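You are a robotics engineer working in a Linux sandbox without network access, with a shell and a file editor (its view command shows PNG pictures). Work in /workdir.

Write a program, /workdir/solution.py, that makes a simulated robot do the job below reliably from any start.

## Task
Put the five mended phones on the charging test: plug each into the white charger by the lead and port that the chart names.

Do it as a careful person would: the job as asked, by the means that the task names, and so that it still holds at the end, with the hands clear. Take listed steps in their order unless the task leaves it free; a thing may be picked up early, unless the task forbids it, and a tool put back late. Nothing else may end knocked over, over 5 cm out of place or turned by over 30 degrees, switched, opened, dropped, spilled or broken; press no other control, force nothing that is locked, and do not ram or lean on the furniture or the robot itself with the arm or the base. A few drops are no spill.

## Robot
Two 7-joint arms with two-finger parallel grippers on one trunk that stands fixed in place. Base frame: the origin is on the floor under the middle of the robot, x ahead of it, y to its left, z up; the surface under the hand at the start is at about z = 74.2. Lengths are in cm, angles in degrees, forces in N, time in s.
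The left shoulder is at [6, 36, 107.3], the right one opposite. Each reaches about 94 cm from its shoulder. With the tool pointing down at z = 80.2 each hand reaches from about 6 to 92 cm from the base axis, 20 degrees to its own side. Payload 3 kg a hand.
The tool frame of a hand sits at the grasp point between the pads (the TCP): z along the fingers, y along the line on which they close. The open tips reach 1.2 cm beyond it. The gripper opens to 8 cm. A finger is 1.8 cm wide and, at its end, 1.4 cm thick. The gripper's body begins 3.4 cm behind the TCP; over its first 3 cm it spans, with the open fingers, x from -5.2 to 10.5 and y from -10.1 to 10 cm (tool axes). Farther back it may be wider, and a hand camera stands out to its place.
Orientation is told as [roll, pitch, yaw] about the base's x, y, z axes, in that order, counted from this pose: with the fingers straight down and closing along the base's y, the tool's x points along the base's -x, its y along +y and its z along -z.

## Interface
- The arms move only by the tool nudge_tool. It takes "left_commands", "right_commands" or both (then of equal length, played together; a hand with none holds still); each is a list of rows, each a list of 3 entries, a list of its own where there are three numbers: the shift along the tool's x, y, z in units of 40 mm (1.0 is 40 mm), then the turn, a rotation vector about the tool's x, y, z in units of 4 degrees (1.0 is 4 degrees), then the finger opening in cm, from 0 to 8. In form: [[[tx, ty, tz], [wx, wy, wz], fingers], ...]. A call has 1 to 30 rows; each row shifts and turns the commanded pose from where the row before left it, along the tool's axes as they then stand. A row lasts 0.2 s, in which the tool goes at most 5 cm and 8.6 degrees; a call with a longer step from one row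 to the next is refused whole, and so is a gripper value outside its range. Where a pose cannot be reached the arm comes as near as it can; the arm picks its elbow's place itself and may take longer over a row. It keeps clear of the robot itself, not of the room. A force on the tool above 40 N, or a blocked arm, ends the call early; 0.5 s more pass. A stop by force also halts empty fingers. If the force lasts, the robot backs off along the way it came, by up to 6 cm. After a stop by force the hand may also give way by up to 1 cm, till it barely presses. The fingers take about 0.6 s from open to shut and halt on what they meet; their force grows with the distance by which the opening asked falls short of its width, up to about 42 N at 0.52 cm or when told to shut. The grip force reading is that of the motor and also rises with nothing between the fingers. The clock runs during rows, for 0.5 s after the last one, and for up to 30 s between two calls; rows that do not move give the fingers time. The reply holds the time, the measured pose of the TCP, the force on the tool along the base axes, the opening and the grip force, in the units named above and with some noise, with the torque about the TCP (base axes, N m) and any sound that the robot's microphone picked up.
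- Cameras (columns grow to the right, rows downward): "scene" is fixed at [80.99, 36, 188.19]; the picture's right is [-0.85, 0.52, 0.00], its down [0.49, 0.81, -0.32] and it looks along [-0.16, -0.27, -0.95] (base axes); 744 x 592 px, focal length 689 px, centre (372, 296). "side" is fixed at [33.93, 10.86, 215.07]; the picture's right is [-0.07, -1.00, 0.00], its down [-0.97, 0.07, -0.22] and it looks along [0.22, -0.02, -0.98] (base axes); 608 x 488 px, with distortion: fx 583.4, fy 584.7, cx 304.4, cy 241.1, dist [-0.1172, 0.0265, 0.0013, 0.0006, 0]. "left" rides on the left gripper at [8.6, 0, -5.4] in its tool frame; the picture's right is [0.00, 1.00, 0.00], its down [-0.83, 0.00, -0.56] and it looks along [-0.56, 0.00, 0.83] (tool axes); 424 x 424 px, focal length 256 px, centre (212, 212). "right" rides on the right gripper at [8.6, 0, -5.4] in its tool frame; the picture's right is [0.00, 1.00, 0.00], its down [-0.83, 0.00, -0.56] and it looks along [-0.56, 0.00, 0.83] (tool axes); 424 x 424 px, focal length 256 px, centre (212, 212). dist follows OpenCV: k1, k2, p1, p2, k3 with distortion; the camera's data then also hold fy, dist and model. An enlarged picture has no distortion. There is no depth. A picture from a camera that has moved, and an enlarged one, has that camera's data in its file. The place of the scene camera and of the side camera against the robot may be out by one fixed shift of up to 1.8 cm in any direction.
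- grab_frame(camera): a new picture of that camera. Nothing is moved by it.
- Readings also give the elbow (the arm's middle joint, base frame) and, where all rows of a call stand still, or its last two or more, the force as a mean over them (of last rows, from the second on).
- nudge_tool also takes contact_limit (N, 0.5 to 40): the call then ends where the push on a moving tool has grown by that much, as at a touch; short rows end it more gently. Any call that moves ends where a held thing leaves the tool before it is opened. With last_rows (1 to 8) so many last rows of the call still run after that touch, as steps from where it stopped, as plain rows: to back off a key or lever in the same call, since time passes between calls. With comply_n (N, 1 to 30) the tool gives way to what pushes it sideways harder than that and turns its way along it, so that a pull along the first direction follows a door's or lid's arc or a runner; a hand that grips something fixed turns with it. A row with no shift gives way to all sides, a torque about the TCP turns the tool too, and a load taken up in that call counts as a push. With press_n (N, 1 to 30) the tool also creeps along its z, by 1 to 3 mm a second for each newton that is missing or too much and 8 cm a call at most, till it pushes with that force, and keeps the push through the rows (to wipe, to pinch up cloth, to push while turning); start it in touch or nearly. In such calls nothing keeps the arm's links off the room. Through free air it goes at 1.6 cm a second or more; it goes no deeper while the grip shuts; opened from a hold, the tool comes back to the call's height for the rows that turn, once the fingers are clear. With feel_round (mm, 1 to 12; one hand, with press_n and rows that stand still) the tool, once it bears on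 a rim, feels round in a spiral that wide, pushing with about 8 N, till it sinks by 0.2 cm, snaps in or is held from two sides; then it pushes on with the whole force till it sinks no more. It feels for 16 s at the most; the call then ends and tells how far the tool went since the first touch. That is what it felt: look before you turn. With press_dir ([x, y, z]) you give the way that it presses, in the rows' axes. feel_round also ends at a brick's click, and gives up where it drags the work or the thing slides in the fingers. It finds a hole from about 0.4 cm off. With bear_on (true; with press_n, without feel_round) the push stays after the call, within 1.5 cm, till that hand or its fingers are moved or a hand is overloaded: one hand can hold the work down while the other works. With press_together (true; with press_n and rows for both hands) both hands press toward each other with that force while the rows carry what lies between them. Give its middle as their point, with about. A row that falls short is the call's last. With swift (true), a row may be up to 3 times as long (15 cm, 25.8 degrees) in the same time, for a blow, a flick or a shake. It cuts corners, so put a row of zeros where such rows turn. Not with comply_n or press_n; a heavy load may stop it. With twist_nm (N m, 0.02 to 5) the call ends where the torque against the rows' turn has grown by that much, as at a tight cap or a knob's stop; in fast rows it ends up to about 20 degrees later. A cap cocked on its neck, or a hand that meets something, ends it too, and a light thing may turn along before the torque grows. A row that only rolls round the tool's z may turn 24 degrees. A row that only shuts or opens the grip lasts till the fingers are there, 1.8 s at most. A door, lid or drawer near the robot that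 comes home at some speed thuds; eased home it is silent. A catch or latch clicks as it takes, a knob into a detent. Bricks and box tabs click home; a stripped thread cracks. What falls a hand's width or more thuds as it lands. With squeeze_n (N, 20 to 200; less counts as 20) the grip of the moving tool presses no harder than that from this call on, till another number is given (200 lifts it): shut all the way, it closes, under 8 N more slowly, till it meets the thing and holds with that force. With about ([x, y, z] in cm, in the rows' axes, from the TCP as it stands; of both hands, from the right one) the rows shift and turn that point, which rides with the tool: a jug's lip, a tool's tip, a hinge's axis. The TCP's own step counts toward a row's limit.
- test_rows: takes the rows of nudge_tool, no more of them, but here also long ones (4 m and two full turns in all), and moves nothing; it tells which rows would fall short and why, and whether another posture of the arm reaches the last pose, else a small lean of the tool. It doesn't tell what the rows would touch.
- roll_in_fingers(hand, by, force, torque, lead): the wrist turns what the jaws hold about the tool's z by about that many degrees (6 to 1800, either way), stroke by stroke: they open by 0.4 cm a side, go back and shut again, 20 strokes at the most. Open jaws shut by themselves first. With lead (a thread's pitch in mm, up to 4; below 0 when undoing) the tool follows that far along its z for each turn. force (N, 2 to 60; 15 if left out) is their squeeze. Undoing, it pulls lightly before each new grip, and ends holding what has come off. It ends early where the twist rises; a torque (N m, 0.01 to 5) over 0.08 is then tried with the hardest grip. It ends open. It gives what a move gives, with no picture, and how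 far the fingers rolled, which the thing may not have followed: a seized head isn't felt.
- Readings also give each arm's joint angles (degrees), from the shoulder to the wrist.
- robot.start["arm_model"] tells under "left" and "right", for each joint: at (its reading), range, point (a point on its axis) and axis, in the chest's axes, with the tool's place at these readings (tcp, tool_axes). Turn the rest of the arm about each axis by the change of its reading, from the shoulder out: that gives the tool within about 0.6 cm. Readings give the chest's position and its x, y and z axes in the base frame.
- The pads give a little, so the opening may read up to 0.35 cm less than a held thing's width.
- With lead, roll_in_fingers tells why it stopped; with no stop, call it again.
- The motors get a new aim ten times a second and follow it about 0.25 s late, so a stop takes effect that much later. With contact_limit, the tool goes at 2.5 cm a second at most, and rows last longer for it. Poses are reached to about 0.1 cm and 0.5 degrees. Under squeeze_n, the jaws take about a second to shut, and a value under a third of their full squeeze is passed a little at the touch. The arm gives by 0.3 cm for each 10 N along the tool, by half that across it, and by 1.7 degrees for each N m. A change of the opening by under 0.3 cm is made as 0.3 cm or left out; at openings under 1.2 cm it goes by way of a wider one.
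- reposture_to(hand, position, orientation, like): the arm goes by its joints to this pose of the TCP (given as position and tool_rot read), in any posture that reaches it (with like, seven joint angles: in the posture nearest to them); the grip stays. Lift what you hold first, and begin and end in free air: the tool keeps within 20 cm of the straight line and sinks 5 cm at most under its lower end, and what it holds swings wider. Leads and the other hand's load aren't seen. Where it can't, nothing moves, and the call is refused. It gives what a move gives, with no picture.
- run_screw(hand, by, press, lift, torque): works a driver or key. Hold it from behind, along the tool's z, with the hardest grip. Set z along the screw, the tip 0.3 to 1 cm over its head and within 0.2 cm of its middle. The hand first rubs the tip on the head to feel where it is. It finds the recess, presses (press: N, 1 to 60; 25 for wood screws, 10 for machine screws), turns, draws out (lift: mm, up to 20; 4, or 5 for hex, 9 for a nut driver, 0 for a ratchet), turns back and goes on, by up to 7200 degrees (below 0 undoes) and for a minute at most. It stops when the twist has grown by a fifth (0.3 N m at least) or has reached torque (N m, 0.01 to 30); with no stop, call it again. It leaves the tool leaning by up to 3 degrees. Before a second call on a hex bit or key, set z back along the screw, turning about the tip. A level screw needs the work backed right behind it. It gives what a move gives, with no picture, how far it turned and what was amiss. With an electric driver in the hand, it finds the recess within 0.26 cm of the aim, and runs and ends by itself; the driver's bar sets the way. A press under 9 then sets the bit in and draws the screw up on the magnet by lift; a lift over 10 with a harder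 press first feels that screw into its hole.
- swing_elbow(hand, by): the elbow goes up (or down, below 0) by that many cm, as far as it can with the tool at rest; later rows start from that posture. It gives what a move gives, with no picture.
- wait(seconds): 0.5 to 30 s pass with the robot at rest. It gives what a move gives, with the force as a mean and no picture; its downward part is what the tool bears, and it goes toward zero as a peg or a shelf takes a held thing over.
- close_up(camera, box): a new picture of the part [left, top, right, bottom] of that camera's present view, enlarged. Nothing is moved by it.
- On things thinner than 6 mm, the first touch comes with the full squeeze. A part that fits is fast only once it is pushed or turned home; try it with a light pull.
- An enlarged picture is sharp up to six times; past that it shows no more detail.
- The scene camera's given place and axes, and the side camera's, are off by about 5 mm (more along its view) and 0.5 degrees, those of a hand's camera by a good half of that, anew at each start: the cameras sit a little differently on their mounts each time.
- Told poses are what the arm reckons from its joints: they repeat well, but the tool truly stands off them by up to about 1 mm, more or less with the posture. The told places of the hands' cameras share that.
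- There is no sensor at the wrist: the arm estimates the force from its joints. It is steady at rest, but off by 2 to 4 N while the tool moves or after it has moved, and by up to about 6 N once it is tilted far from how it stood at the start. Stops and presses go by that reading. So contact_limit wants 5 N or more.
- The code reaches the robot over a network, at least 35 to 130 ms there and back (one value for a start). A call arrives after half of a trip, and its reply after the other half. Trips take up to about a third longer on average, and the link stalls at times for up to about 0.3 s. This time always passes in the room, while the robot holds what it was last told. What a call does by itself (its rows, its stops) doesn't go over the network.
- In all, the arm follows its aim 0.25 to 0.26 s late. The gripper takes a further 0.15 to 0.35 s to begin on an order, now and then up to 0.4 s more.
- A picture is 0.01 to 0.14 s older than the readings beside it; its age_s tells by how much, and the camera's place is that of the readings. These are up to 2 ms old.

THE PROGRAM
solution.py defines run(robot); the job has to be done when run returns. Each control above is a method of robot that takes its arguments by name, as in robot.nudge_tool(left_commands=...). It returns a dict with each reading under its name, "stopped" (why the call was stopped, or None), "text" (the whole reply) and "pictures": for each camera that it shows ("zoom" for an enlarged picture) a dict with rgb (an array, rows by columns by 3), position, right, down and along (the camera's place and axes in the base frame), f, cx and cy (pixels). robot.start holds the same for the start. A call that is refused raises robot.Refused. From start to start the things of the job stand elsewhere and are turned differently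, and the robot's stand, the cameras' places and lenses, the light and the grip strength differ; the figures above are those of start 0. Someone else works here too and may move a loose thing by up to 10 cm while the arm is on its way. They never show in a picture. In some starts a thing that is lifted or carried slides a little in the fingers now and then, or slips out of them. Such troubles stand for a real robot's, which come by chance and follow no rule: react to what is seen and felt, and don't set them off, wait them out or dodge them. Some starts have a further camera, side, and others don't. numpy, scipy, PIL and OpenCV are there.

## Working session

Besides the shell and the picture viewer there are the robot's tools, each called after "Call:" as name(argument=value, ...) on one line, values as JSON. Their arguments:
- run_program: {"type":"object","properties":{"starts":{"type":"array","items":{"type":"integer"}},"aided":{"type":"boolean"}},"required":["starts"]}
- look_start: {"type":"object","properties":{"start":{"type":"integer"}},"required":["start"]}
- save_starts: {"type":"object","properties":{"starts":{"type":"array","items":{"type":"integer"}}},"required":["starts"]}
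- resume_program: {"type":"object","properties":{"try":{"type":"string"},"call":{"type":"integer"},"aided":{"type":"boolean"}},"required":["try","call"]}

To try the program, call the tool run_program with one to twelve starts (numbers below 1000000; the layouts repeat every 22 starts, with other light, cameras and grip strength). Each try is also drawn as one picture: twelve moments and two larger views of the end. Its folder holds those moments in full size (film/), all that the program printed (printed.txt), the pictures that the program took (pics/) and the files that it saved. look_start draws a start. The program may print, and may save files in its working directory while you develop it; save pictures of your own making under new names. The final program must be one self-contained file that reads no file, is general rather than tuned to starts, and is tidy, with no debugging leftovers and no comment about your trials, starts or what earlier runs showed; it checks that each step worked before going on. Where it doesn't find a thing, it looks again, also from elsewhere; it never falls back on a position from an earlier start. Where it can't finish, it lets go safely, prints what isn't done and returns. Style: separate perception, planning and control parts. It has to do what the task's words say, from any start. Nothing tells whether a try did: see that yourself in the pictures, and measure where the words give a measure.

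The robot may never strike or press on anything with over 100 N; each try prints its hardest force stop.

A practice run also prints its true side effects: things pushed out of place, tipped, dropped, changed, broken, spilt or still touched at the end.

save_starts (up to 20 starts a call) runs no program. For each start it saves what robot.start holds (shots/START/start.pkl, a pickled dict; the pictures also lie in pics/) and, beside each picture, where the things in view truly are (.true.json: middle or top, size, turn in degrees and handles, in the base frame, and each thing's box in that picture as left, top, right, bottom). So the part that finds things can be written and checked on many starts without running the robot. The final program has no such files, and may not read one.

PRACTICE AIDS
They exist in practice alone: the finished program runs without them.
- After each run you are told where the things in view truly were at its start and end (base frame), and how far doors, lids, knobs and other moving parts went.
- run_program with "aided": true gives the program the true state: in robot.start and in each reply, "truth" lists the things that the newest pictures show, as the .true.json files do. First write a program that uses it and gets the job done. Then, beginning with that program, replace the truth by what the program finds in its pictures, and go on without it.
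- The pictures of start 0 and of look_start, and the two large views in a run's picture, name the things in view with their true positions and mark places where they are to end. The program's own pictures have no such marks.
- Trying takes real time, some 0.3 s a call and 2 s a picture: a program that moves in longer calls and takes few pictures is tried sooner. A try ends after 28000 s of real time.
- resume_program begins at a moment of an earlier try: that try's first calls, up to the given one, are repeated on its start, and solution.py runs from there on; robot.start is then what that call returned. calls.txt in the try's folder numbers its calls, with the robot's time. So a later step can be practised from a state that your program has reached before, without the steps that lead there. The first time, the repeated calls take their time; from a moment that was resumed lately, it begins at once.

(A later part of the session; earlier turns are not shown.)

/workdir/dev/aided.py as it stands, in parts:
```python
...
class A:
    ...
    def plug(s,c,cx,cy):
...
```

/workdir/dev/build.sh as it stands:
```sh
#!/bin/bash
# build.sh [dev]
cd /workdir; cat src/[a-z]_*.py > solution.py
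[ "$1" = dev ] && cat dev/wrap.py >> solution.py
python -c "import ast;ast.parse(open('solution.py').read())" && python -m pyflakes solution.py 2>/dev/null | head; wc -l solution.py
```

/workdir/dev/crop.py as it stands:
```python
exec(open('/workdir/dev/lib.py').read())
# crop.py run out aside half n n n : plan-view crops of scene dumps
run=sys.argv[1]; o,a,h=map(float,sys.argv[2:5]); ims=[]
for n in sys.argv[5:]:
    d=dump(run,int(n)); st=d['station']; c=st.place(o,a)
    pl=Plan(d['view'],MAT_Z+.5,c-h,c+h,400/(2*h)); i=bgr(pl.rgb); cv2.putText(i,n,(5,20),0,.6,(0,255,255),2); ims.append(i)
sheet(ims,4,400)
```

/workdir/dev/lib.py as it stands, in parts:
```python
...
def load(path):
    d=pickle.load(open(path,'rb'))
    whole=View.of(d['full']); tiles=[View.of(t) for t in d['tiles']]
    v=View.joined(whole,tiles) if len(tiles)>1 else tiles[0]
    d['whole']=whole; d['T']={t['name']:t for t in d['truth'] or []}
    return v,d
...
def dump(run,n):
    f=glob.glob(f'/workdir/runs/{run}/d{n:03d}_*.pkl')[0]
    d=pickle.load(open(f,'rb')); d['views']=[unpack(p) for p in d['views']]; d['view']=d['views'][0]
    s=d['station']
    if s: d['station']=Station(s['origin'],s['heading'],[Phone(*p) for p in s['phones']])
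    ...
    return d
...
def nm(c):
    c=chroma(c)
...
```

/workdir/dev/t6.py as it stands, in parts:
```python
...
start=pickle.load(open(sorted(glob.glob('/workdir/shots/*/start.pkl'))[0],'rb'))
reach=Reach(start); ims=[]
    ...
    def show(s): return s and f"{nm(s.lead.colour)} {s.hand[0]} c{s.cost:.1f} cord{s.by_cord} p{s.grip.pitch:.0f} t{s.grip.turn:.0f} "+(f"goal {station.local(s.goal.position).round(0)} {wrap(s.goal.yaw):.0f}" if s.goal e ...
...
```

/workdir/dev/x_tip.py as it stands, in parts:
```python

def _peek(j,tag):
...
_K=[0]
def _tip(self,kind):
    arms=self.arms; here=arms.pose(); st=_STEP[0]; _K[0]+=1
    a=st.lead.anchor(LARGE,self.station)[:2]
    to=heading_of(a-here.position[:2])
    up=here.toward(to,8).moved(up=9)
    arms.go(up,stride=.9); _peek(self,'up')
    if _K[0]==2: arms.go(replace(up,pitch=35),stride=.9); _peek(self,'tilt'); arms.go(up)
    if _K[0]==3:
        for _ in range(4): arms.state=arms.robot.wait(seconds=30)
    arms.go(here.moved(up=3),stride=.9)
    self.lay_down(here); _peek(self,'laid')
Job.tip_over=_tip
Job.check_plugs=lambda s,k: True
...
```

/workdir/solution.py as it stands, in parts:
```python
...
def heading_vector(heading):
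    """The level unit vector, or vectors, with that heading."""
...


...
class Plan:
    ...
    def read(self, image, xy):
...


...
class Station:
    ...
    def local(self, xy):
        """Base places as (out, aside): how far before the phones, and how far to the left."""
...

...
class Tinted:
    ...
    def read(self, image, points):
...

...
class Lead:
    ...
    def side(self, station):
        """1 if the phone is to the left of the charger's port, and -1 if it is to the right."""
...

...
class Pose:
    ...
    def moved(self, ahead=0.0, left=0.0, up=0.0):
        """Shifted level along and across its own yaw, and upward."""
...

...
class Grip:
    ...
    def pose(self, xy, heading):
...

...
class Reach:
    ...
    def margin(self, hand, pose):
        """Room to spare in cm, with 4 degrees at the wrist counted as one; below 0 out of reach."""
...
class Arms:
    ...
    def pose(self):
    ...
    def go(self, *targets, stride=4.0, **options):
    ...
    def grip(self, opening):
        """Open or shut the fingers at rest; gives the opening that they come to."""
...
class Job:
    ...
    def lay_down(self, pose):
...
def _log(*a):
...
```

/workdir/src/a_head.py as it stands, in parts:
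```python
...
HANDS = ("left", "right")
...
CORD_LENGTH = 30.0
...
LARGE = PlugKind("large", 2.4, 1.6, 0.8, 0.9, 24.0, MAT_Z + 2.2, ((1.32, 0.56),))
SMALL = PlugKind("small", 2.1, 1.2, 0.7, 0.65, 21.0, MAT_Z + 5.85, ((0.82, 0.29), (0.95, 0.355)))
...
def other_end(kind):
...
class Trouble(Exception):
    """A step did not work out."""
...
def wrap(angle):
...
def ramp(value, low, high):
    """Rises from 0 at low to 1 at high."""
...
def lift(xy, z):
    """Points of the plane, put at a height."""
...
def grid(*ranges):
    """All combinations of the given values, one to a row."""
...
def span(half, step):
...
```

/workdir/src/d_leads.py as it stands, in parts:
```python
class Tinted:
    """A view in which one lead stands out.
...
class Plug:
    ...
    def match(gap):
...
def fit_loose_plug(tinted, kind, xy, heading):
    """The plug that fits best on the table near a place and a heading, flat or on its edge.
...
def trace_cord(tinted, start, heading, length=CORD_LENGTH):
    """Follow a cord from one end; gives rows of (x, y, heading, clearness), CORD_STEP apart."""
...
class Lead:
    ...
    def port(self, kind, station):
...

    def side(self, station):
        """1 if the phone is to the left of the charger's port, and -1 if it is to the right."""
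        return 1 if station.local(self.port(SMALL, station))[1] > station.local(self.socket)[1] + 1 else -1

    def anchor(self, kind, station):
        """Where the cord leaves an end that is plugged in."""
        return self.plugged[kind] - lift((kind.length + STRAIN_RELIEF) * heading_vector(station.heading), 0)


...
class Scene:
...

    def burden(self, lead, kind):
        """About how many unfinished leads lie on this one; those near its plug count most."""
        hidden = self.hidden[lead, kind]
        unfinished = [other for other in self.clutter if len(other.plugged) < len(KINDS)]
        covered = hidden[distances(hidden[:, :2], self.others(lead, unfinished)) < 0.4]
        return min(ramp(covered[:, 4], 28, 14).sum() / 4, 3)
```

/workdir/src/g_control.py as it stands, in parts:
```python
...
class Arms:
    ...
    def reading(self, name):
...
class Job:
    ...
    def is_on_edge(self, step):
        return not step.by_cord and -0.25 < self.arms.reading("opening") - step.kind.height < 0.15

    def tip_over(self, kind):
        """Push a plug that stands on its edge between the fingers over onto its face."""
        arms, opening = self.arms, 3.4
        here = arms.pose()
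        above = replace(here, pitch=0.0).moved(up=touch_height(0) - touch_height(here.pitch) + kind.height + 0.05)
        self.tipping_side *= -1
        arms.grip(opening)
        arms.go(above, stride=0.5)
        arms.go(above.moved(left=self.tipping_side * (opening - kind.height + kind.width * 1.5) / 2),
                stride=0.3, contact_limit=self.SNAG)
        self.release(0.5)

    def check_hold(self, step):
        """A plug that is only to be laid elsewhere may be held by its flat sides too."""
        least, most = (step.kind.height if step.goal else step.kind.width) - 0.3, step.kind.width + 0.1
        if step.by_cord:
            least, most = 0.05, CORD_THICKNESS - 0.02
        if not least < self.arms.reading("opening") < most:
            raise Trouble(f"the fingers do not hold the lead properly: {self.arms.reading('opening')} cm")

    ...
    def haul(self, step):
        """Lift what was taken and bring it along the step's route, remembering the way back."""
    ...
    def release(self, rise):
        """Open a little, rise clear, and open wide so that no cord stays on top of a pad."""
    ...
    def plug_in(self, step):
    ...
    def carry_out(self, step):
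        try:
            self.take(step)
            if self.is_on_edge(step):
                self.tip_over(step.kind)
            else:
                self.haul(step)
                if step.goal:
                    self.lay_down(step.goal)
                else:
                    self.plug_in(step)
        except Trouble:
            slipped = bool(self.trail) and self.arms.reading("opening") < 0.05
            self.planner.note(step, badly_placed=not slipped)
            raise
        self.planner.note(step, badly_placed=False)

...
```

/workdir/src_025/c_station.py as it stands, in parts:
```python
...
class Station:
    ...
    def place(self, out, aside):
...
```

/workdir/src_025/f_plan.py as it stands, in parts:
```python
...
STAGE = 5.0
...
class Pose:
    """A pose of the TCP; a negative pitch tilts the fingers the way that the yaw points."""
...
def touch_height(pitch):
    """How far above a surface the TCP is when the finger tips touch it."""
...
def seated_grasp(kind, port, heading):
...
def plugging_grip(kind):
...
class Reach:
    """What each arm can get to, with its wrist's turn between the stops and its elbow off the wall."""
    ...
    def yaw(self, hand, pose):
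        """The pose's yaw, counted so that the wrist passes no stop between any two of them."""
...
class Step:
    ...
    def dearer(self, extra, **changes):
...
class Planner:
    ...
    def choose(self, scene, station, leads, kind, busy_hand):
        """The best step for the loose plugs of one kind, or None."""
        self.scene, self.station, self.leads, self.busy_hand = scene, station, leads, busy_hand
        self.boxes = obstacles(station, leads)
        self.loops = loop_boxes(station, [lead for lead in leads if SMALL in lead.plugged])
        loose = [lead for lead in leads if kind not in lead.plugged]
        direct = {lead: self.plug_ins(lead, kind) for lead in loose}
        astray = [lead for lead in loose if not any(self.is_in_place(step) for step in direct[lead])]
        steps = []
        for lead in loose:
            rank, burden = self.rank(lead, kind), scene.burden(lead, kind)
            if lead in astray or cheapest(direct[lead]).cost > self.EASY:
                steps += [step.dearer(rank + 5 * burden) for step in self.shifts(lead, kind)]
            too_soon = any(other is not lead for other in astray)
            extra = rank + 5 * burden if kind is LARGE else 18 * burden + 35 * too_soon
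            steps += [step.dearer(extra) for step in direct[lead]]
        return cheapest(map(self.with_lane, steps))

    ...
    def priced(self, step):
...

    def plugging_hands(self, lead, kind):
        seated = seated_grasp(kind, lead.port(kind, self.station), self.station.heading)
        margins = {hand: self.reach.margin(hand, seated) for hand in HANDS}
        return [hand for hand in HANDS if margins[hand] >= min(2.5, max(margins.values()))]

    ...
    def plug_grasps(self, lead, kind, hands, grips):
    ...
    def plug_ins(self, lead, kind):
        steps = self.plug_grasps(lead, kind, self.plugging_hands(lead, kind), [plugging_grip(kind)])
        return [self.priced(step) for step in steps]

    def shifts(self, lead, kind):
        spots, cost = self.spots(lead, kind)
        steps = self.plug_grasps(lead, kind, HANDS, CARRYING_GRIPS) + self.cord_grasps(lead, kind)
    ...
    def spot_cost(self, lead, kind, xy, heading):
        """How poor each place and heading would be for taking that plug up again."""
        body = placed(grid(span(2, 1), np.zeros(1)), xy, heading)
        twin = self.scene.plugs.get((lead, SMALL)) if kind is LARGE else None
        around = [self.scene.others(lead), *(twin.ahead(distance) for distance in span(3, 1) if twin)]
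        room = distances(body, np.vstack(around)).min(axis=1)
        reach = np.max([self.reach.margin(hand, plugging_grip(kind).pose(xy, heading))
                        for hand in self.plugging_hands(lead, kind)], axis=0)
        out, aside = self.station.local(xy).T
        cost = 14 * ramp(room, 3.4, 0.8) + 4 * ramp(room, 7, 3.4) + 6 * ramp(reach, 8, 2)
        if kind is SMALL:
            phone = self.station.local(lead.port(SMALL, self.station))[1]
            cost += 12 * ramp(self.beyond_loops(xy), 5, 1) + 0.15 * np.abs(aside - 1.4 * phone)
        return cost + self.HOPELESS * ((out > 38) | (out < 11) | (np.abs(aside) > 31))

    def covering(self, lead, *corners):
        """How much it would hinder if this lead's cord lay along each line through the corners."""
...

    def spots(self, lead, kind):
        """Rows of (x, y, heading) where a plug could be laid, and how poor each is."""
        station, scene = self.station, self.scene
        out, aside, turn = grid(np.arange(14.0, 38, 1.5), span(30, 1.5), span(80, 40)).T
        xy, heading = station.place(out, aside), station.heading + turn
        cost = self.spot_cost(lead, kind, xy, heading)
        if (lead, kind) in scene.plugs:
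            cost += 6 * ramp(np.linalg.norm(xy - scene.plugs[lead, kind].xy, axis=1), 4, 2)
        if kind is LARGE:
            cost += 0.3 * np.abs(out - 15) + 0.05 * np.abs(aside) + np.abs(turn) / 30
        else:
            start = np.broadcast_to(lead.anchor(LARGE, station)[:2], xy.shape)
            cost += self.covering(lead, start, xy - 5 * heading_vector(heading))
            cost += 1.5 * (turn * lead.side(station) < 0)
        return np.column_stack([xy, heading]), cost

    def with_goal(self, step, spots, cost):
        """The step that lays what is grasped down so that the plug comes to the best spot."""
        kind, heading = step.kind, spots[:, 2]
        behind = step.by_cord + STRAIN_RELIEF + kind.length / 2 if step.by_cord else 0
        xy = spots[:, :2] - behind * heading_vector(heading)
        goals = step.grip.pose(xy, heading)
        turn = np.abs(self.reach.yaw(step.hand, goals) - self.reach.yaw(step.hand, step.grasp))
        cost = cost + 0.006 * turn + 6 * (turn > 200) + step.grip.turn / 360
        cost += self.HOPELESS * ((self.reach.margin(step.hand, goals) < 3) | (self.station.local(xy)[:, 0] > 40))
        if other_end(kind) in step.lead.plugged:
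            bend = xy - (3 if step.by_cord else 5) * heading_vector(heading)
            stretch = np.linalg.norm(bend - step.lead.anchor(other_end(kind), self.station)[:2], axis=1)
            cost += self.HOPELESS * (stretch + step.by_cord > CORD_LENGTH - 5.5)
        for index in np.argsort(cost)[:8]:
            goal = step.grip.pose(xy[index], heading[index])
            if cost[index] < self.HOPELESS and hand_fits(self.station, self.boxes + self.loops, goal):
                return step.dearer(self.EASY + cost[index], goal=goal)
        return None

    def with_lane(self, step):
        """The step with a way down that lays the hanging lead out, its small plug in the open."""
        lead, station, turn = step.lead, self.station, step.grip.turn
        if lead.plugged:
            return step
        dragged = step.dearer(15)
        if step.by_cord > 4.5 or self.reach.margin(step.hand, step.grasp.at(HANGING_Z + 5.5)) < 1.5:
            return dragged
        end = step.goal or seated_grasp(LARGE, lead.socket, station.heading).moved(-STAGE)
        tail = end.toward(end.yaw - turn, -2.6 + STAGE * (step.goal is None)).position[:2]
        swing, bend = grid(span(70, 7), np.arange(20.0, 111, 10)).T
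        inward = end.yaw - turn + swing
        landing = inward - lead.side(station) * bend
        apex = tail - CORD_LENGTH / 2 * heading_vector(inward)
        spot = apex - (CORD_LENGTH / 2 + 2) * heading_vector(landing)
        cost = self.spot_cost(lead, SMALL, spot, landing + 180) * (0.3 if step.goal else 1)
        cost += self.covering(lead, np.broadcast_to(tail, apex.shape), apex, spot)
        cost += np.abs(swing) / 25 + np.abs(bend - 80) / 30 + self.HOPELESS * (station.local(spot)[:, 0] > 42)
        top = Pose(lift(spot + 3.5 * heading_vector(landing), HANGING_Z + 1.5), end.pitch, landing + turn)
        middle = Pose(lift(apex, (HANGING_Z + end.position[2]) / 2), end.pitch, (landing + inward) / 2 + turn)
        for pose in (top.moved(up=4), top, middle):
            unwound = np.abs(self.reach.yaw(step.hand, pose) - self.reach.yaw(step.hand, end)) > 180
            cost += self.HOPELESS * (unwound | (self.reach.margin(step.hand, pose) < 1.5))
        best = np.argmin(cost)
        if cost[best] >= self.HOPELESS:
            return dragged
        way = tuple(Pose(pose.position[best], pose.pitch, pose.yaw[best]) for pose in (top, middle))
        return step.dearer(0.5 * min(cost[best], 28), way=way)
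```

Call:
resume_program(try="024_start57", call=730, aided=true)

```text
start 57: the program ran to its end; ended at 1809 s after 133 calls; force stops 0; side effects: none; picture: runs/028_start57/film.png
truly, at the start (base frame, cm): green lead middle [70.3, 23.6, 74.4]; large green plug middle [65.3, 14.4, 74.6], turned 164.0 degrees; oval green plug middle [69.6, 13.2, 74.5], turned 164.0 degrees; red lead middle [57.6, 22.9, 74.4]; large red plug middle [52.1, 14.0, 74.4], turned 161.0 degrees; small red plug middle [56.3, 12.6, 74.5], turned 161.0 degrees; yellow lead middle [59.9, -15.6, 74.4]; large yellow plug middle [54.2, -6.6, 74.6], turned 11.0 degrees; oval yellow plug middle [58.5, -5.8, 74.5], turned 11.0 degrees; white lead middle [53.6, -22.2, 74.3]; large white plug middle [51.2, -12.0, 74.4], turned 1.0 degrees; small white plug middle [55.5, -12.0, 74.5], turned 2.0 degrees; blue lead middle [74.4, -27.6, 74.4]; large blue plug middle [67.7, -19.5, 74.6], turned 27.0 degrees; oval blue plug middle [71.7, -17.5, 74.5], turned 27.0 degrees; main board middle [62.5, -44.3, 75.6], turned -90.0 degrees
truly, at the end (base frame, cm): green lead middle [64.5, 9.5, 76.5]; large green plug middle [69.7, 2.6, 76.4], turned 90.0 degrees; oval green plug middle [75.5, 14.2, 80.0], turned 90.0 degrees; red lead middle [63.5, 2.9, 76.4]; large red plug middle [69.7, -4.6, 76.4], turned -90.0 degrees; small red plug middle [75.4, 6.7, 80.0], turned -90.0 degrees; yellow lead middle [63.6, -0.4, 76.4]; large yellow plug middle [69.7, 6.2, 76.4], turned -90.0 degrees; oval yellow plug middle [75.5, -1.0, 80.0], turned -90.0 degrees; white lead middle [53.5, -7.8, 75.8]; large white plug middle [69.7, -8.2, 76.4], turned -90.0 degrees; small white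 plug middle [38.5, -10.7, 74.6], turned -101.0 degrees; blue lead middle [66.4, -9.2, 76.9]; large blue plug middle [69.7, -1.0, 76.4], turned -90.0 degrees; oval blue plug middle [75.4, -16.1, 80.0], turned -90.0 degrees
Not done: the small plug of the lead for phone 4 from the left.
```

```bash
cd /workdir; R=$(ls runs | tail -1); cut -c1-180 runs/$R/log.txt; python dev/crop.py $R 28 -7 14 $(ls runs/$R | grep scene.pkl | cut -c2-4)
```

```text
[22 1520s] SCENE d001 wS(37,-9,161|0.80) cpu2.5
[22 1520s] STEP white small right cost 0.0 cord 0.0 at [37.17, -9.18] pitch/turn/head -15.0 0.0 161 goal None way []
[24 1529s]   aim d002 err [-0.11, -0.0] 0 z 74.6 tilt 90
[28 1538s]   grip 0.61 36.9
[30 1541s]    peek up [46.3, -9.6, 83.6] 10.0 90 tcp [47.3, -9.9, 84.43]
[37 1553s]    peek laid [38.3, -10.3, 74.6] -107.0 90 tcp [39.35, -10.58, 76.47]
[50 1562s] SCENE d003 wS(37,-9,163|0.80) cpu2.5
[50 1562s] STEP white small right cost 0.0 cord 0.0 at [37.18, -9.16] pitch/turn/head -15.0 0.0 163 goal None way []
[52 1571s]   aim d004 err [-0.16, 0.01] 2 z 74.6 tilt 90
[56 1579s]   grip 0.61 36.6
[58 1582s]    peek up [46.3, -9.7, 83.6] -91.0 90 tcp [47.3, -10.01, 84.51]
[60 1584s]    peek tilt [47.3, -9.9, 83.1] 165.0 40 tcp [47.28, -9.83, 84.51]
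[68 1598s]    peek laid [38.3, -10.5, 74.6] -104.0 90 tcp [39.28, -10.63, 76.46]
[81 1607s] SCENE d005 wS(37,-9,166|0.79) cpu2.5
[81 1607s] STEP white small right cost 0.0 cord 0.0 at [37.23, -9.34] pitch/turn/head -15.0 0.0 166 goal None way []
[83 1616s]   aim d006 err [-0.07, -0.0] 1 z 74.6 tilt 90
[87 1624s]   grip 0.61 37.3
[89 1628s]    peek up [46.3, -9.7, 83.6] -103.0 90 tcp [47.33, -9.93, 84.47]
[100 1762s]    peek laid [38.3, -10.6, 74.6] -103.0 90 tcp [39.37, -10.77, 76.51]
[113 1771s] SCENE d007 wS(37,-9,168|0.80) cpu2.6
[113 1771s] STEP white small right cost 0.0 cord 0.0 at [37.25, -9.44] pitch/turn/head -15.0 0.0 168 goal None way []
[115 1780s]   aim d008 err [-0.1, 0.05] 2 z 74.6 tilt 90
[119 1788s]   grip 0.61 37.2
[121 1792s]    peek up [46.3, -9.9, 83.5] -95.0 90 tcp [47.22, -10.11, 84.37]
[128 1803s]    peek laid [38.5, -10.7, 74.6] -101.0 90 tcp [39.38, -10.81, 76.49]
[130 1809s] END real 126 cpu 12 elbow 18.4
```

View /workdir/v/t.png

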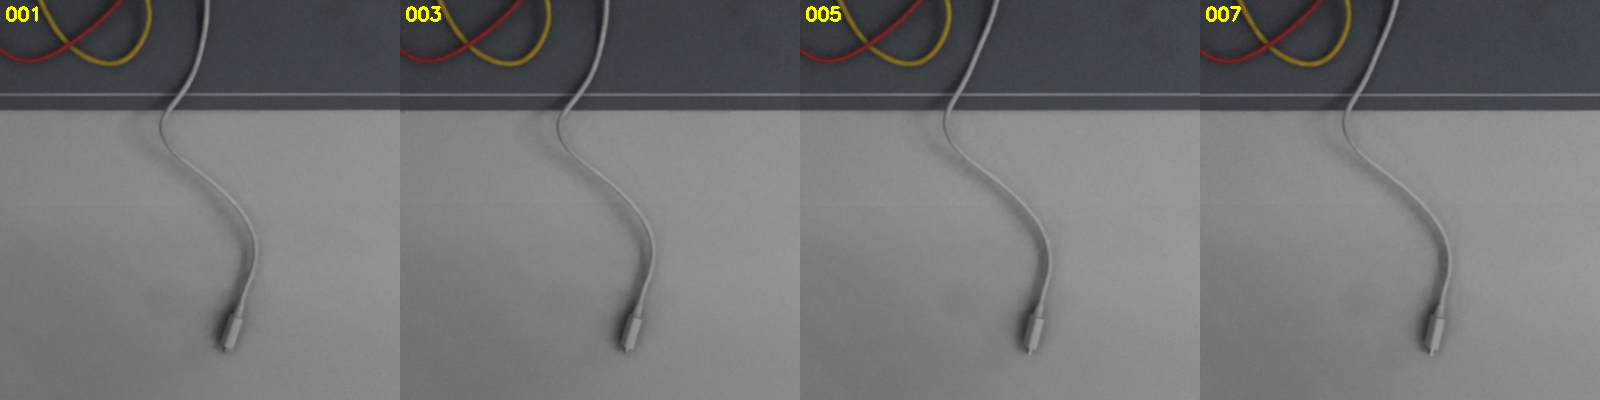

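```bash
cd /workdir; rm -rf runs/028*/pics; python - <<'E'
s=open('dev/x_tip.py').read()
old=s[s.index('    to=heading_of'):s.index('Job.tip_over')]
new='''    side=st.lead.side(self.station)*(1 if _K[0]<3 else -1); bend=[100,130,100][_K[0]-1]
    h1=180-side*(-10); h2=h1-side*bend
    xy=a+14*heading_vector(h1)+15*heading_vector(h2)
    goal=st.grip.pose(xy,h2); _log('goal',self.station.local(xy),h2,float(self.reach.margin(arms.hand,goal)))
    arms.go(here.moved(up=6.5),goal.moved(up=6.5),goal.moved(up=2),stride=.9)
    self.lay_down(goal); _peek(self,'laid')
'''
open('dev/x_tip.py','w').write(s.replace(old,new))
E
dev/build.sh dev; cat dev/x_tip.py >> solution.py; python dev/mkres.py 024_start57 64 4
```

```text
2007 solution.py
call 730
```

Call:
resume_program(try="024_start57", call=730, aided=true)

```text
start 57: the program ran to its end; ended at 1673 s after 137 calls; force stops 0; side effects: ct white lead b is still touched; ct white lead is still touched; picture: runs/029_start57/film.png
truly, at the start (base frame, cm): green lead middle [70.3, 23.6, 74.4]; large green plug middle [65.3, 14.4, 74.6], turned 164.0 degrees; oval green plug middle [69.6, 13.2, 74.5], turned 164.0 degrees; red lead middle [57.6, 22.9, 74.4]; large red plug middle [52.1, 14.0, 74.4], turned 161.0 degrees; small red plug middle [56.3, 12.6, 74.5], turned 161.0 degrees; yellow lead middle [59.9, -15.6, 74.4]; large yellow plug middle [54.2, -6.6, 74.6], turned 11.0 degrees; oval yellow plug middle [58.5, -5.8, 74.5], turned 11.0 degrees; white lead middle [53.6, -22.2, 74.3]; large white plug middle [51.2, -12.0, 74.4], turned 1.0 degrees; small white plug middle [55.5, -12.0, 74.5], turned 2.0 degrees; blue lead middle [74.4, -27.6, 74.4]; large blue plug middle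 [67.7, -19.5, 74.6], turned 27.0 degrees; oval blue plug middle [71.7, -17.5, 74.5], turned 27.0 degrees; main board middle [62.5, -44.3, 75.6], turned -90.0 degrees
truly, at the end (base frame, cm): green lead middle [64.5, 9.5, 76.5]; large green plug middle [69.7, 2.6, 76.4], turned 90.0 degrees; oval green plug middle [75.5, 14.2, 80.0], turned 90.0 degrees; red lead middle [63.5, 2.9, 76.4]; large red plug middle [69.7, -4.6, 76.4], turned -90.0 degrees; small red plug middle [75.4, 6.7, 80.0], turned -90.0 degrees; yellow lead middle [63.6, -0.4, 76.4]; large yellow plug middle [69.7, 6.2, 76.4], turned -90.0 degrees; oval yellow plug middle [75.5, -1.0, 80.0], turned -90.0 degrees; white lead middle [55.4, -3.2, 74.9]; large white plug middle [69.7, -8.2, 76.4], turned -91.0 degrees; small white plug middle [49.1, 1.0, 75.0], turned -97.0 degrees; blue lead middle [66.4, -9.2, 76.9]; large blue plug middle [69.7, -1.0, 76.4], turned -90.0 degrees; oval blue plug middle [75.4, -16.1, 80.0], turned -90.0 degrees; mended phone middle [82.7, -1.0, 80.0], turned -90.0 degrees
 last):
  File "solution.py", line 2004, in run
    try: _run0(_Robot(robot))
         ~~~~~^^^^^^^^^^^^^^^
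  File "solution.py", line 1835, in run
    done = job.work()
  File "solution.py", line 1823, in work
    self.carry_out(step)
    ~~~~~~~~~~~~~~^^^^^^
  File "solution.py", line 1917, in _co
    try: _C0(s,step)
         ~~~^^^^^^^^
  File "solution.py", line 1764, in carry_out
    self.tip_over(step.kind)
    ~~~~~~~~~~~~~^^^^^^^^^^^
  File "solution.py", line 2019, in _tip
    side=st.lead.side(self.station)*(1 if _K[0]<3 else -1); bend=[100,130,100][_K[0]-1]
                                                                 ~~~~~~~~~~~~~^^^^^^^^^
IndexError: list index out of range
```

```bash
cd /workdir; R=$(ls runs | tail -1); cut -c1-180 runs/$R/log.txt; python dev/crop.py $R 24 -12 16 $(ls runs/$R | grep scene.pkl | cut -c2-4)
```

```text
[22 1520s] SCENE d001 wS(37,-9,161|0.80) cpu2.4
[22 1520s] STEP white small right cost 0.0 cord 0.0 at [37.21, -9.18] pitch/turn/head -15.0 0.0 161 goal None way []
[24 1529s]   aim d002 err [-0.07, -0.0] -1 z 74.6 tilt 90
[28 1537s]   grip 0.61 37.0
[28 1537s] goal [22.46, -19.59] 270 1.22
[36 1556s]    peek laid [53.5, -18.6, 76.0] -109.0 87 tcp [53.25, -20.17, 76.55]
[49 1563s] SCENE d003 wS(-) !true [ 22.2 -17.4] z76.0 t87 cpu2.3
[62 1574s] SCENE d004 wS(-) !true [ 22.2 -17.4] z76.0 t87 cpu2.3
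[75 1585s] SCENE d005 wS(23,-17,-21|0.81) cpu2.8
[75 1585s] STEP white small right cost 33.0 cord 0.0 at [22.64, -17.36] pitch/turn/head -15.0 0.0 -21 goal None way []
[77 1591s]   aim d006 err [0.32, -0.0] -1 z 76.0 tilt 87
[80 1598s]   sink 0.09
[81 1600s]   grip 0.61 36.9
[81 1600s] goal [14.95, -17.6] 300 8.91
[88 1613s]    peek laid [58.3, -16.2, 76.4] -78.0 87 tcp [60.52, -18.25, 76.67]
[101 1619s] SCENE d007 wS(18,-16,13|0.95) cpu2.8
[101 1619s] STEP white small right cost 13.84 cord 0.0 at [17.53, -15.78] pitch/turn/head -15.0 0.0 13 goal None way []
[103 1626s]   aim d008 err [0.55, -0.14] -1 z 76.4 tilt 87
[107 1634s]   grip 0.61 36.7
[107 1634s] goal [22.37, 5.55] 90 20.43
[115 1651s]    peek laid [49.2, 1.2, 74.7] -180.0 98 tcp [53.27, 3.77, 76.55]
[128 1657s] SCENE d009 wS(27,2,87|0.90) cpu2.7
[128 1657s] STEP white small right cost 25.94 cord 0.0 at [26.71, 2.04] pitch/turn/head -15.0 0.0 87 goal None way []
[130 1664s]   aim d010 err [0.05, -0.09] -5 z 74.7 tilt 98
[133 1671s]   sink 0.15
[134 1673s]   grip 0.65 36.8
[134 1673s] CRASH Traceback (most recent call last):
  File "solution.py", line 2004, in run
    try: _run0(_Robot(robot))
         ~~~~~^^^^^^^^^^^^^^^
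  File "solution.py", line 1835, in run
    done = job.work()
  File "solution.py", line 1823, in work
    self.carry_out(step)
    ~~~~~~~~~~~~~~^^^^^^
  File "solution.py", line 1917, in _co
    try: _C0(s,step)
         ~~~^^^^^^^^
  File "solution.py", line 1764, in carry_out
    self.tip_over(step.kind)
    ~~~~~~~~~~~~~^^^^^^^^^^^
  File "solution.py", line 2019, in _tip
    side=st.lead.side(self.station)*(1 if _K[0]<3 else -1); bend=[100,130,100][_K[0]-1]
                                                                 ~~~~~~~~~~~~~^^^^^^^^^
IndexError: list index out of range

[134 1673s] END real 104 cpu 19 elbow 18.4
```

View /workdir/v/t.png

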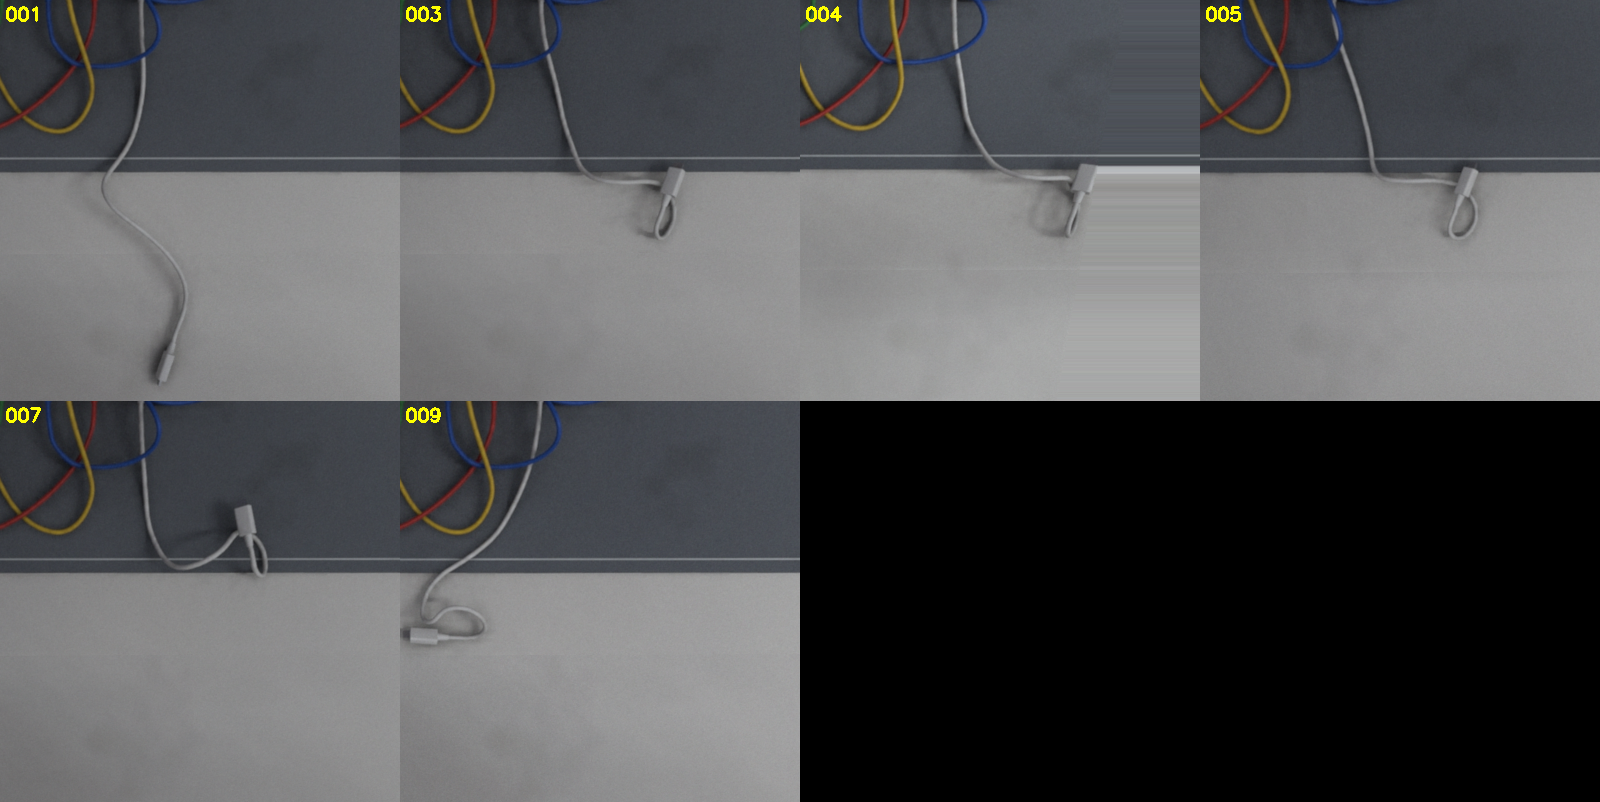

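```bash
cd /workdir; rm -rf runs/029*/pics; cat > dev/t12.py <<'E'
exec(open('/workdir/dev/lib.py').read())
R=Reach(pickle.load(open('/workdir/shots/0/start.pkl','rb')))
for run in sorted(glob.glob(f'/workdir/runs/{sys.argv[1]}')):
    L=open(run+'/log.txt').read(); m=re.search(r'ORDERS \[([\d.]+), ([-\d.]+)',L); cx,cy=map(float,m.groups())
    for blk in re.split(r'(?=STEP)',L)[1:]:
        m=re.match(r'STEP (\w+) small (\w+) cost \S+ cord 0.0 at \[(\S+), (\S+)\] \S+ \S+ \S+ (\S+) goal None',blk)
        if not m: continue
        c,h,u,v,hd=m.groups(); hd=float(hd); blk=blk.split('SCENE')[0]
        g=plugging_grip(SMALL).pose(np.array([cx-float(u),cy+float(v)]),hd)
        turn=-R.yaw(h,g); side=1 if c in('green','red') else -1
        nat=-side*((side*hd+90)%360-90)
        print(run[-2:],c[:3],h[0],f'({float(u):.0f},{float(v):.0f})',int(hd),'turn',int(turn),'WRONG' if abs(turn-nat)>90 else '     ',re.findall(r'up (\S+) roll (\S+) score',blk),re.findall(r'pushes (.*)',blk))
E
python dev/t12.py '024*' | cut -c1-170
```

```text
25 red l (24,16) 64 turn -64       [('0.0', '0.0')] ['1.26s']
25 yel l (11,23) 69 turn -68       [('0.0', '0.0')] ['1.18s']
25 whi l (25,-22) -92 turn 92       [('0.0', '-2.0')] ['1.25s']
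25 gre l (34,9) 128 turn 232 WRONG [('0.0', '2.0')] ['1.25s']
25 blu l (33,-14) -131 turn 131       [('-0.5', '-4.0')] ['1.73 1.32s']
39 gre l (36,5) 144 turn 216 WRONG [('-0.5', '0.0')] ['1.23s']
39 blu l (24,-21) -102 turn 102       [('-0.5', '0.0')] ['1.43s']
39 whi l (32,-13) -124 turn 124       [('0.0', '0.0')] ['1.23s']
39 yel l (28,-8) -101 turn 101       [('-0.5', '2.0')] ['1.23s']
46 whi l (31,-18) -123 turn 123       [('5.0', '0.0')] ['1.76 1.17s']
46 blu l (35,-7) -129 turn 129       [('0.0', '-2.0')] ['1.24s']
46 yel l (29,-11) -110 turn 110       [('0.0', '-2.0')] ['1.27s']
46 red l (20,21) 81 turn -80       [('0.0', '0.0')] ['1.24s']
46 gre l (15,19) 52 turn -52       [('-0.5', '2.0')] ['1.18s']
48 gre l (16,19) 49 turn -49       [('-0.5', '2.0')] ['1.20s']
48 whi l (22,-21) -84 turn 84       [] []
48 whi l (23,-22) -87 turn 87       [('-0.5', '2.0')] ['1.37 1.11s']
48 red r (28,15) 112 turn -112       [('-1.0', '0.0')] ['1.76 1.75 1.75 1.74 1.20s']
48 blu r (31,-15) -114 turn -245 WRONG [('-1.5', '0.0')] ['1.67 1.34s']
48 yel r (32,-2) -128 turn -232 WRONG [('-0.5', '2.0')] ['1.65 1.25s']
50 gre l (15,20) 44 turn -43       [('0.0', '2.0')] ['1.07s']
50 blu r (13,-22) -59 turn 59       [('0.5', '2.0')] ['1.23s']
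50 whi r (36,-11) -146 turn -214 WRONG [('-0.5', '2.0')] ['1.57s']
50 red l (35,9) 135 turn 225 WRONG [('-1.5', '0.0')] ['1.38s']
50 yel l (27,-9) -124 turn 124       [('-0.5', '-4.0')] ['1.69 1.03s']
52 gre l (19,22) 71 turn -71       [('-0.5', '2.0')] ['1.14s']
52 whi l (34,-16) -129 turn 129       [('-1.0', '0.0')] ['1.26s']
52 blu l (29,-19) -113 turn 113       [('-0.5', '-2.0')] ['1.17s']
52 red l (18,19) 69 turn -68       [('0.0', '2.0')] ['1.22s']
52 yel l (28,-1) -96 turn 96       [('0.0', '0.0')] ['1.07s']
54 yel l (27,1) -112 turn 112       [('0.0', '0.0')] ['1.29s']
54 gre l (27,11) 120 turn 240 WRONG [] []
57 whi r (36,-8) -162 turn -198 WRONG [('-0.5', '2.0'), ('6.5', '0.0'), ('6.0', '0.0')] ['1.78 1.75 1.73 1.69 1.31 1.34 1.30', '1.30 1.29 1.32 1.32 1.16 1.15 1.31 1.31 1.
57 gre l (20,21) 83 turn -82       [('0.5', '-2.0')] ['1.30s']
57 blu r (36,-4) -148 turn -212 WRONG [('-1.0', '0.0')] ['1.25s']
57 red r (31,12) 121 turn -121       [('1.5', '0.0')] ['1.67 1.42 0.85s']
57 yel l (30,6) -125 turn 124       [('0.5', '0.0')] ['1.37s']
57 whi r (33,-11) -129 turn -231 WRONG [] []
57 whi r (33,-11) -129 turn -231 WRONG [] []
```

```bash
cd /workdir; export OMP_NUM_THREADS=1; cat > dev/t13.py <<'E'
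exec(open('/workdir/dev/lib.py').read())
for run in sorted(glob.glob(f'/workdir/runs/{sys.argv[1]}')):
    L=open(run+'/log.txt').read(); o=[]
    for m in re.finditer(r'SCENE d(\d+) ([^\n]*)\n[^\n]*STEP (\w+) large (\w+) cost \S+ cord (\S+) [^\n]*goal (\S)',L):
        n,sc,c,h,cord,g=m.groups(); d=dump(run.split('/')[-1],int(n)); st=d['station']; l=[l for l in d['leads'] if nm(l.colour)==c][0]; t=Tinted(d['view'],l.colour)
        q=re.search(c[0]+r'L\((\S+?),(\S+?),(\S+?)\|',sc)
        T=[t_ for a,t_ in d['truth'].items() if c in a and 'large' in a][0]
        if not q: o.append(c[0]+':-'); continue
        p=fit_loose_plug(t,LARGE,st.place(float(q[1]),float(q[2])),float(q[3])); tr=trace_cord(t,p.tail,p.heading+180)
        b=tr[min(40,len(tr)-1),2]-tr[min(20,len(tr)-1),2]
        o.append(f"{c[0]}{'*'*(g!='N')}:{int(b*-l.side(st))}/{len(tr)//2}"+' FLIP'*bool(abs(wrap(T['yaw']+90-p.heading))>90))
    print(run[-2:],'  '.join(o))
E
python dev/t13.py '024*'
```

```text
25 y*:175/30  b*:179/30  b:96/30  w:176/30  y:18/14  g*:180/30  g:156/30  g:150/30  g*:150/30  g:120/30  r*:186/30  g*:-148/30 FLIP  r*:191/30  g*:-153/30 FLIP  g:90/30  r*:-46/15 FLIP  r:130/30 FLIP
39 y*:175/30  y:109/30  r:174/30  w:172/30  w*:170/30  w*:153/30  w:262/30  b*:177/30  b:119/30  g*:-200/30  g:-193/30  g*:-201/30  g*:-135/30 FLIP  g:113/30  g*:22/12  g*:0/7 FLIP  g:17/12
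46 r:175/30  w:173/30  g:175/30  y*:166/30  y:106/30  b*:184/30  b:112/30
48 y:119/30  b*:175/30  b:118/30  w:171/30  r:177/30  g:175/30
50 y*:172/30  y:103/30  r:175/30  w:176/30  b*:176/30  b:137/30  g*:178/30  g:138/30
52 y*:84/30  y:47/30  r:176/30  b:173/30  w:169/30  g*:176/30  g:120/30
54 y:180/30  r*:186/29  r:94/30  w:174/30  b*:164/30  b:108/30  g*:176/30  g:136/30  g:164/30  g*:155/30  g:104/30  g:148/30  g*:150/30  g*:30/15 FLIP  g:-97/30 FLIP
57 y:187/30  r:176/30  w:180/30  g*:171/30  g:200/30  g*:196/30  g:-256/30 FLIP  b*:170/30  b*:190/30  b:123/30
```

```bash
cd /workdir; python - <<'E'
p='src/d_leads.py'; s=open(p).read()
s=s.replace('''    def burden(self, lead, kind):''','''    def bend(self, lead, kind):
        """How far the middle of a cord turns left on its way to the small plug; 0 if that doesn't show."""
        cord = self.cords[lead, kind]
        middle = cord[np.abs(cord[:, 4] - CORD_LENGTH / 2) < 5]
        if len(middle) < 14:
            return 0.0
        near, far = middle[np.argsort(middle[:, 4])[[0, -1]], 2]
        return far - near if kind is LARGE else near - far

    def burden(self, lead, kind):''')
old=s[s.index('    def side(self, station):'):s.index('    def anchor(self')]
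s=s.replace(old,'''    def curl(self, station):
        """1 if the cord has to turn left on its way from the charger to the phone, and -1 if right."""
        return -1 if station.local(self.port(SMALL, station))[1] > station.local(self.socket)[1] + 1 else 1

''')
open(p,'w').write(s)

p='src/f_plan.py'; s=open(p).read()
s=s.replace('''        loose = [lead for lead in leads if kind not in lead.plugged]
        direct =''','''        loose = [lead for lead in leads if kind not in lead.plugged]
        self.curls = {lead: np.sign(scene.bend(lead, kind) + 40 * lead.curl(station)) or 1 for lead in loose}
        direct =''')
s=s.replace('''        steps = self.plug_grasps(lead, kind, self.plugging_hands(lead, kind), [plugging_grip(kind)])
        return [self.priced(step) for step in steps]
''','''        steps = self.plug_grasps(lead, kind, self.plugging_hands(lead, kind), [plugging_grip(kind)])
        seated = self.seated(lead, kind)
        return [self.priced(step).dearer(4 * (kind is SMALL and self.kinks(lead, step.hand, step.grasp, seated)))
                for step in steps]
''')
s=s.replace('''    def plugging_hands(self, lead, kind):
        seated = seated_grasp(kind, lead.port(kind, self.station), self.station.heading)
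        margins = {hand: self.reach.margin(hand, seated) for hand in HANDS}
''','''    def seated(self, lead, kind):
        return seated_grasp(kind, lead.port(kind, self.station), self.station.heading)

    def kinks(self, lead, hand, start, end, turn=0.0):
        """Whether the wrist must turn a small plug the wrong way round, which leaves a kink in its cord."""
        most = self.station.heading + turn - 90 * self.curls[lead]
        natural = wrap(end.yaw - most) - wrap(start.yaw - most)
        return np.abs(self.reach.yaw(hand, end) - self.reach.yaw(hand, start) - natural) > 180

    def plugging_hands(self, lead, kind):
        margins = {hand: self.reach.margin(hand, self.seated(lead, kind)) for hand in HANDS}
''')
old=s[s.index("        reach = np.max([self.reach.margin(hand, plugging_grip"):s.index("        if kind is SMALL:\n            phone")]
s=s.replace(old,'''        grasp, seated = plugging_grip(kind).pose(xy, heading), self.seated(lead, kind)
        awkward = np.min([6 * ramp(self.reach.margin(hand, grasp), 8, 2)
                          + 4 * (kind is SMALL) * self.kinks(lead, hand, grasp, seated)
                          for hand in self.plugging_hands(lead, kind)], axis=0)
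        out, aside = self.station.local(xy).T
        cost = 14 * ramp(room, 3.4, 0.8) + 4 * ramp(room, 7, 3.4) + awkward
''')
old=s[s.index("    def spots(self, lead, kind):"):s.index("    def with_goal(")]
s=s.replace(old,'''    def lanes(self, lead, tail, inward, legs):
        """The ways that a cord could lie with its own bend, from where it leaves its large plug.

        Gives the heading toward that plug and the place of the bend, the heading toward the bend
        and the place of the small plug, and how much each way hinders.
        """
        swing, bend, leg = grid(span(70, 7), np.arange(20.0, 131, 10), legs).T
        first = inward + swing
        second = first + self.curls[lead] * bend
        apex = tail - leg[:, None] * heading_vector(first)
        spot = apex - (leg[:, None] + 2) * heading_vector(second)
        cost = self.covering(lead, np.broadcast_to(tail, apex.shape), apex, spot)
        cost += np.abs(swing) / 25 + np.abs(bend - 85) / 25 + (max(legs) - leg) / 2
        return first, apex, second, spot, cost + self.HOPELESS * (self.station.local(spot)[:, 0] > 42)

    def spots(self, lead, kind):
        """Rows of (x, y, heading) where a plug could be laid, and how poor each is."""
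        station, scene = self.station, self.scene
        if kind is LARGE:
            out, aside, turn = grid(np.arange(14.0, 38, 1.5), span(30, 1.5), span(80, 40)).T
            xy, heading = station.place(out, aside), station.heading + turn
            cost = 0.3 * np.abs(out - 15) + 0.05 * np.abs(aside) + np.abs(turn) / 30
        else:
            legs = CORD_LENGTH / 2 - np.array([1, 3, 6])
            _, _, heading, xy, cost = self.lanes(lead, lead.anchor(LARGE, station)[:2], station.heading, legs)
            heading = heading + 180
        cost += self.spot_cost(lead, kind, xy, heading)
        if (lead, kind) in scene.plugs:
            cost += 6 * ramp(np.linalg.norm(xy - scene.plugs[lead, kind].xy, axis=1), 4, 2)
        return np.column_stack([xy, heading]), cost

''')
s=s.replace('''        if other_end(kind) in step.lead.plugged:
            bend =''','''        if kind is SMALL:
            cost += 25 * self.kinks(step.lead, step.hand, step.grasp, goals, step.grip.turn)
        if other_end(kind) in step.lead.plugged:
            bend =''')
old=s[s.index("        swing, bend = grid(span(70, 7), np.arange(20.0, 111, 10)).T"):s.index("        top = Pose(lift(spot + 3.5")]
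s=s.replace(old,'''        inward, apex, landing, spot, cost = self.lanes(lead, tail, end.yaw - turn, [CORD_LENGTH / 2])
        cost += self.spot_cost(lead, SMALL, spot, landing + 180) * (0.3 if step.goal else 1)
''')
s=s.replace("end = step.goal or seated_grasp(LARGE, lead.socket, station.heading).moved(-STAGE)","end = step.goal or self.seated(lead, LARGE).moved(-STAGE)")
s=s.replace("lead, station, turn = step.lead, self.station, step.grip.turn\n        if lead.plugged","lead, turn = step.lead, step.grip.turn\n        if lead.plugged")
open(p,'w').write(s)

p='src/g_control.py'; s=open(p).read()
old=s[s.index("    def tip_over(self, kind):"):s.index("    def check_hold(")]
s=s.replace(old,'''    def tip_over(self, kind):
        """Roll a plug that stands on its edge between the fingers onto its face, with one rising finger."""
        arms, here = self.arms, self.arms.pose()
        ground = replace(here, pitch=0.0).moved(up=touch_height(0) - touch_height(here.pitch))
        gap = (arms.grip(3.4) - kind.height) / 2
        self.tipping_side *= -1
        arms.go(ground.moved(up=0.45), stride=0.5)
        arms.go(*(ground.moved(0, self.tipping_side * (gap + across), up)
                  for across, up in ((-0.2, 0.45), (0.45, 1.1), (0.9, 1.1), (1.5, 0.85))), stride=0.2)
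        self.release(0.5)

''')
s=s.replace('''            if self.is_on_edge(step):
                self.tip_over(step.kind)
            else:
                self.haul(step)
                if step.goal:
                    self.lay_down(step.goal)
                else:
                    self.plug_in(step)
''','''            if self.is_on_edge(step) and not step.goal:
                self.tip_over(step.kind)
                raise Trouble("the plug stood on its edge")
            self.haul(step)
            if step.goal:
                self.lay_down(step.goal)
            else:
                self.plug_in(step)
''')
s=s.replace("        return not step.by_cord and -0.25 < self.arms.reading(\"opening\") - step.kind.height < 0.15","        return -0.25 < self.arms.reading(\"opening\") - step.kind.height < 0.15")
open(p,'w').write(s)
E
grep -n "\.side(" src/*.py; cat dev/t6.py
```

```text
exec(open('/workdir/dev/lib.py').read())
# planner on dumps: t6.py run n n n
start=pickle.load(open(sorted(glob.glob('/workdir/shots/*/start.pkl'))[0],'rb'))
reach=Reach(start); ims=[]
COL={'green':(0,255,0),'red':(0,0,255),'yellow':(0,255,255),'blue':(255,128,0),'white':(255,0,255)}
for a in sys.argv[1:]:
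    run,n=a.split(':'); d=dump(run,int(n)); view,station,leads=d['view'],d['station'],d['leads']
    t=time.time(); sc=Scene(view,station,leads); t1=time.time()
    kind=LARGE if any(LARGE not in l.plugged for l in leads) else SMALL
    pl=Planner(reach); step=pl.choose(sc,station,leads,kind,d['hand']); t2=time.time()
    def show(s): return s and f"{nm(s.lead.colour)} {s.hand[0]} c{s.cost:.1f} cord{s.by_cord} p{s.grip.pitch:.0f} t{s.grip.turn:.0f} "+(f"goal {station.local(s.goal.position).round(0)} {wrap(s.goal.yaw):.0f}" if s.goal else 'IN')
    print(a,f'{t1-t:.1f}s {t2-t1:.1f}s ->',show(step))
    for l in leads:
        if kind not in l.plugged:
            di=cheapest(pl.plug_ins(l,kind)); print('    ',nm(l.colour),'burden %.1f rank %.1f'%(sc.burden(l,kind),pl.rank(l,kind)),'ready' if pl.is_ready(di) else '',show(di),'|',show(cheapest(pl.shifts(l,kind))))
    corners = station.place(np.array([48, 48, -4, -4]), np.array([-40, 40, -40, 40]))
    plan = Plan(view, MAT_Z + 0.5, corners.min(axis=0), corners.max(axis=0), 10); im=bgr(plan.rgb,False)
    P=lambda xy:tuple(map(int,plan.pixels(xy)))
    for (l,k),p in sc.plugs.items(): cv2.arrowedLine(im,P(p.xy),P(p.ahead(3)),COL[nm(l.colour)],1)
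    for (l,k),h in sc.hidden.items():
        if k is kind:
            for r in h: cv2.circle(im,P(r),2,COL[nm(l.colour)],-1)
    if step:
        cv2.circle(im,P(step.xy),10,(0,128,255),2)
        if step.goal: cv2.arrowedLine(im,P(step.goal.position),P(step.goal.position[:2]+4*heading_vector(step.goal.yaw-step.grip.turn)),(0,128,255),3)
        if step.way:
            pts=[q.position for q in step.way]+[step.goal.position if step.goal else step.lead.socket-(3,0,0)]
            for u,v in zip(pts,pts[1:]): cv2.arrowedLine(im,P(u),P(v),(255,255,0),2,tipLength=.1)
    ims.append(np.ascontiguousarray(im[::-1,::-1]))
sheet(ims,3,620)
```

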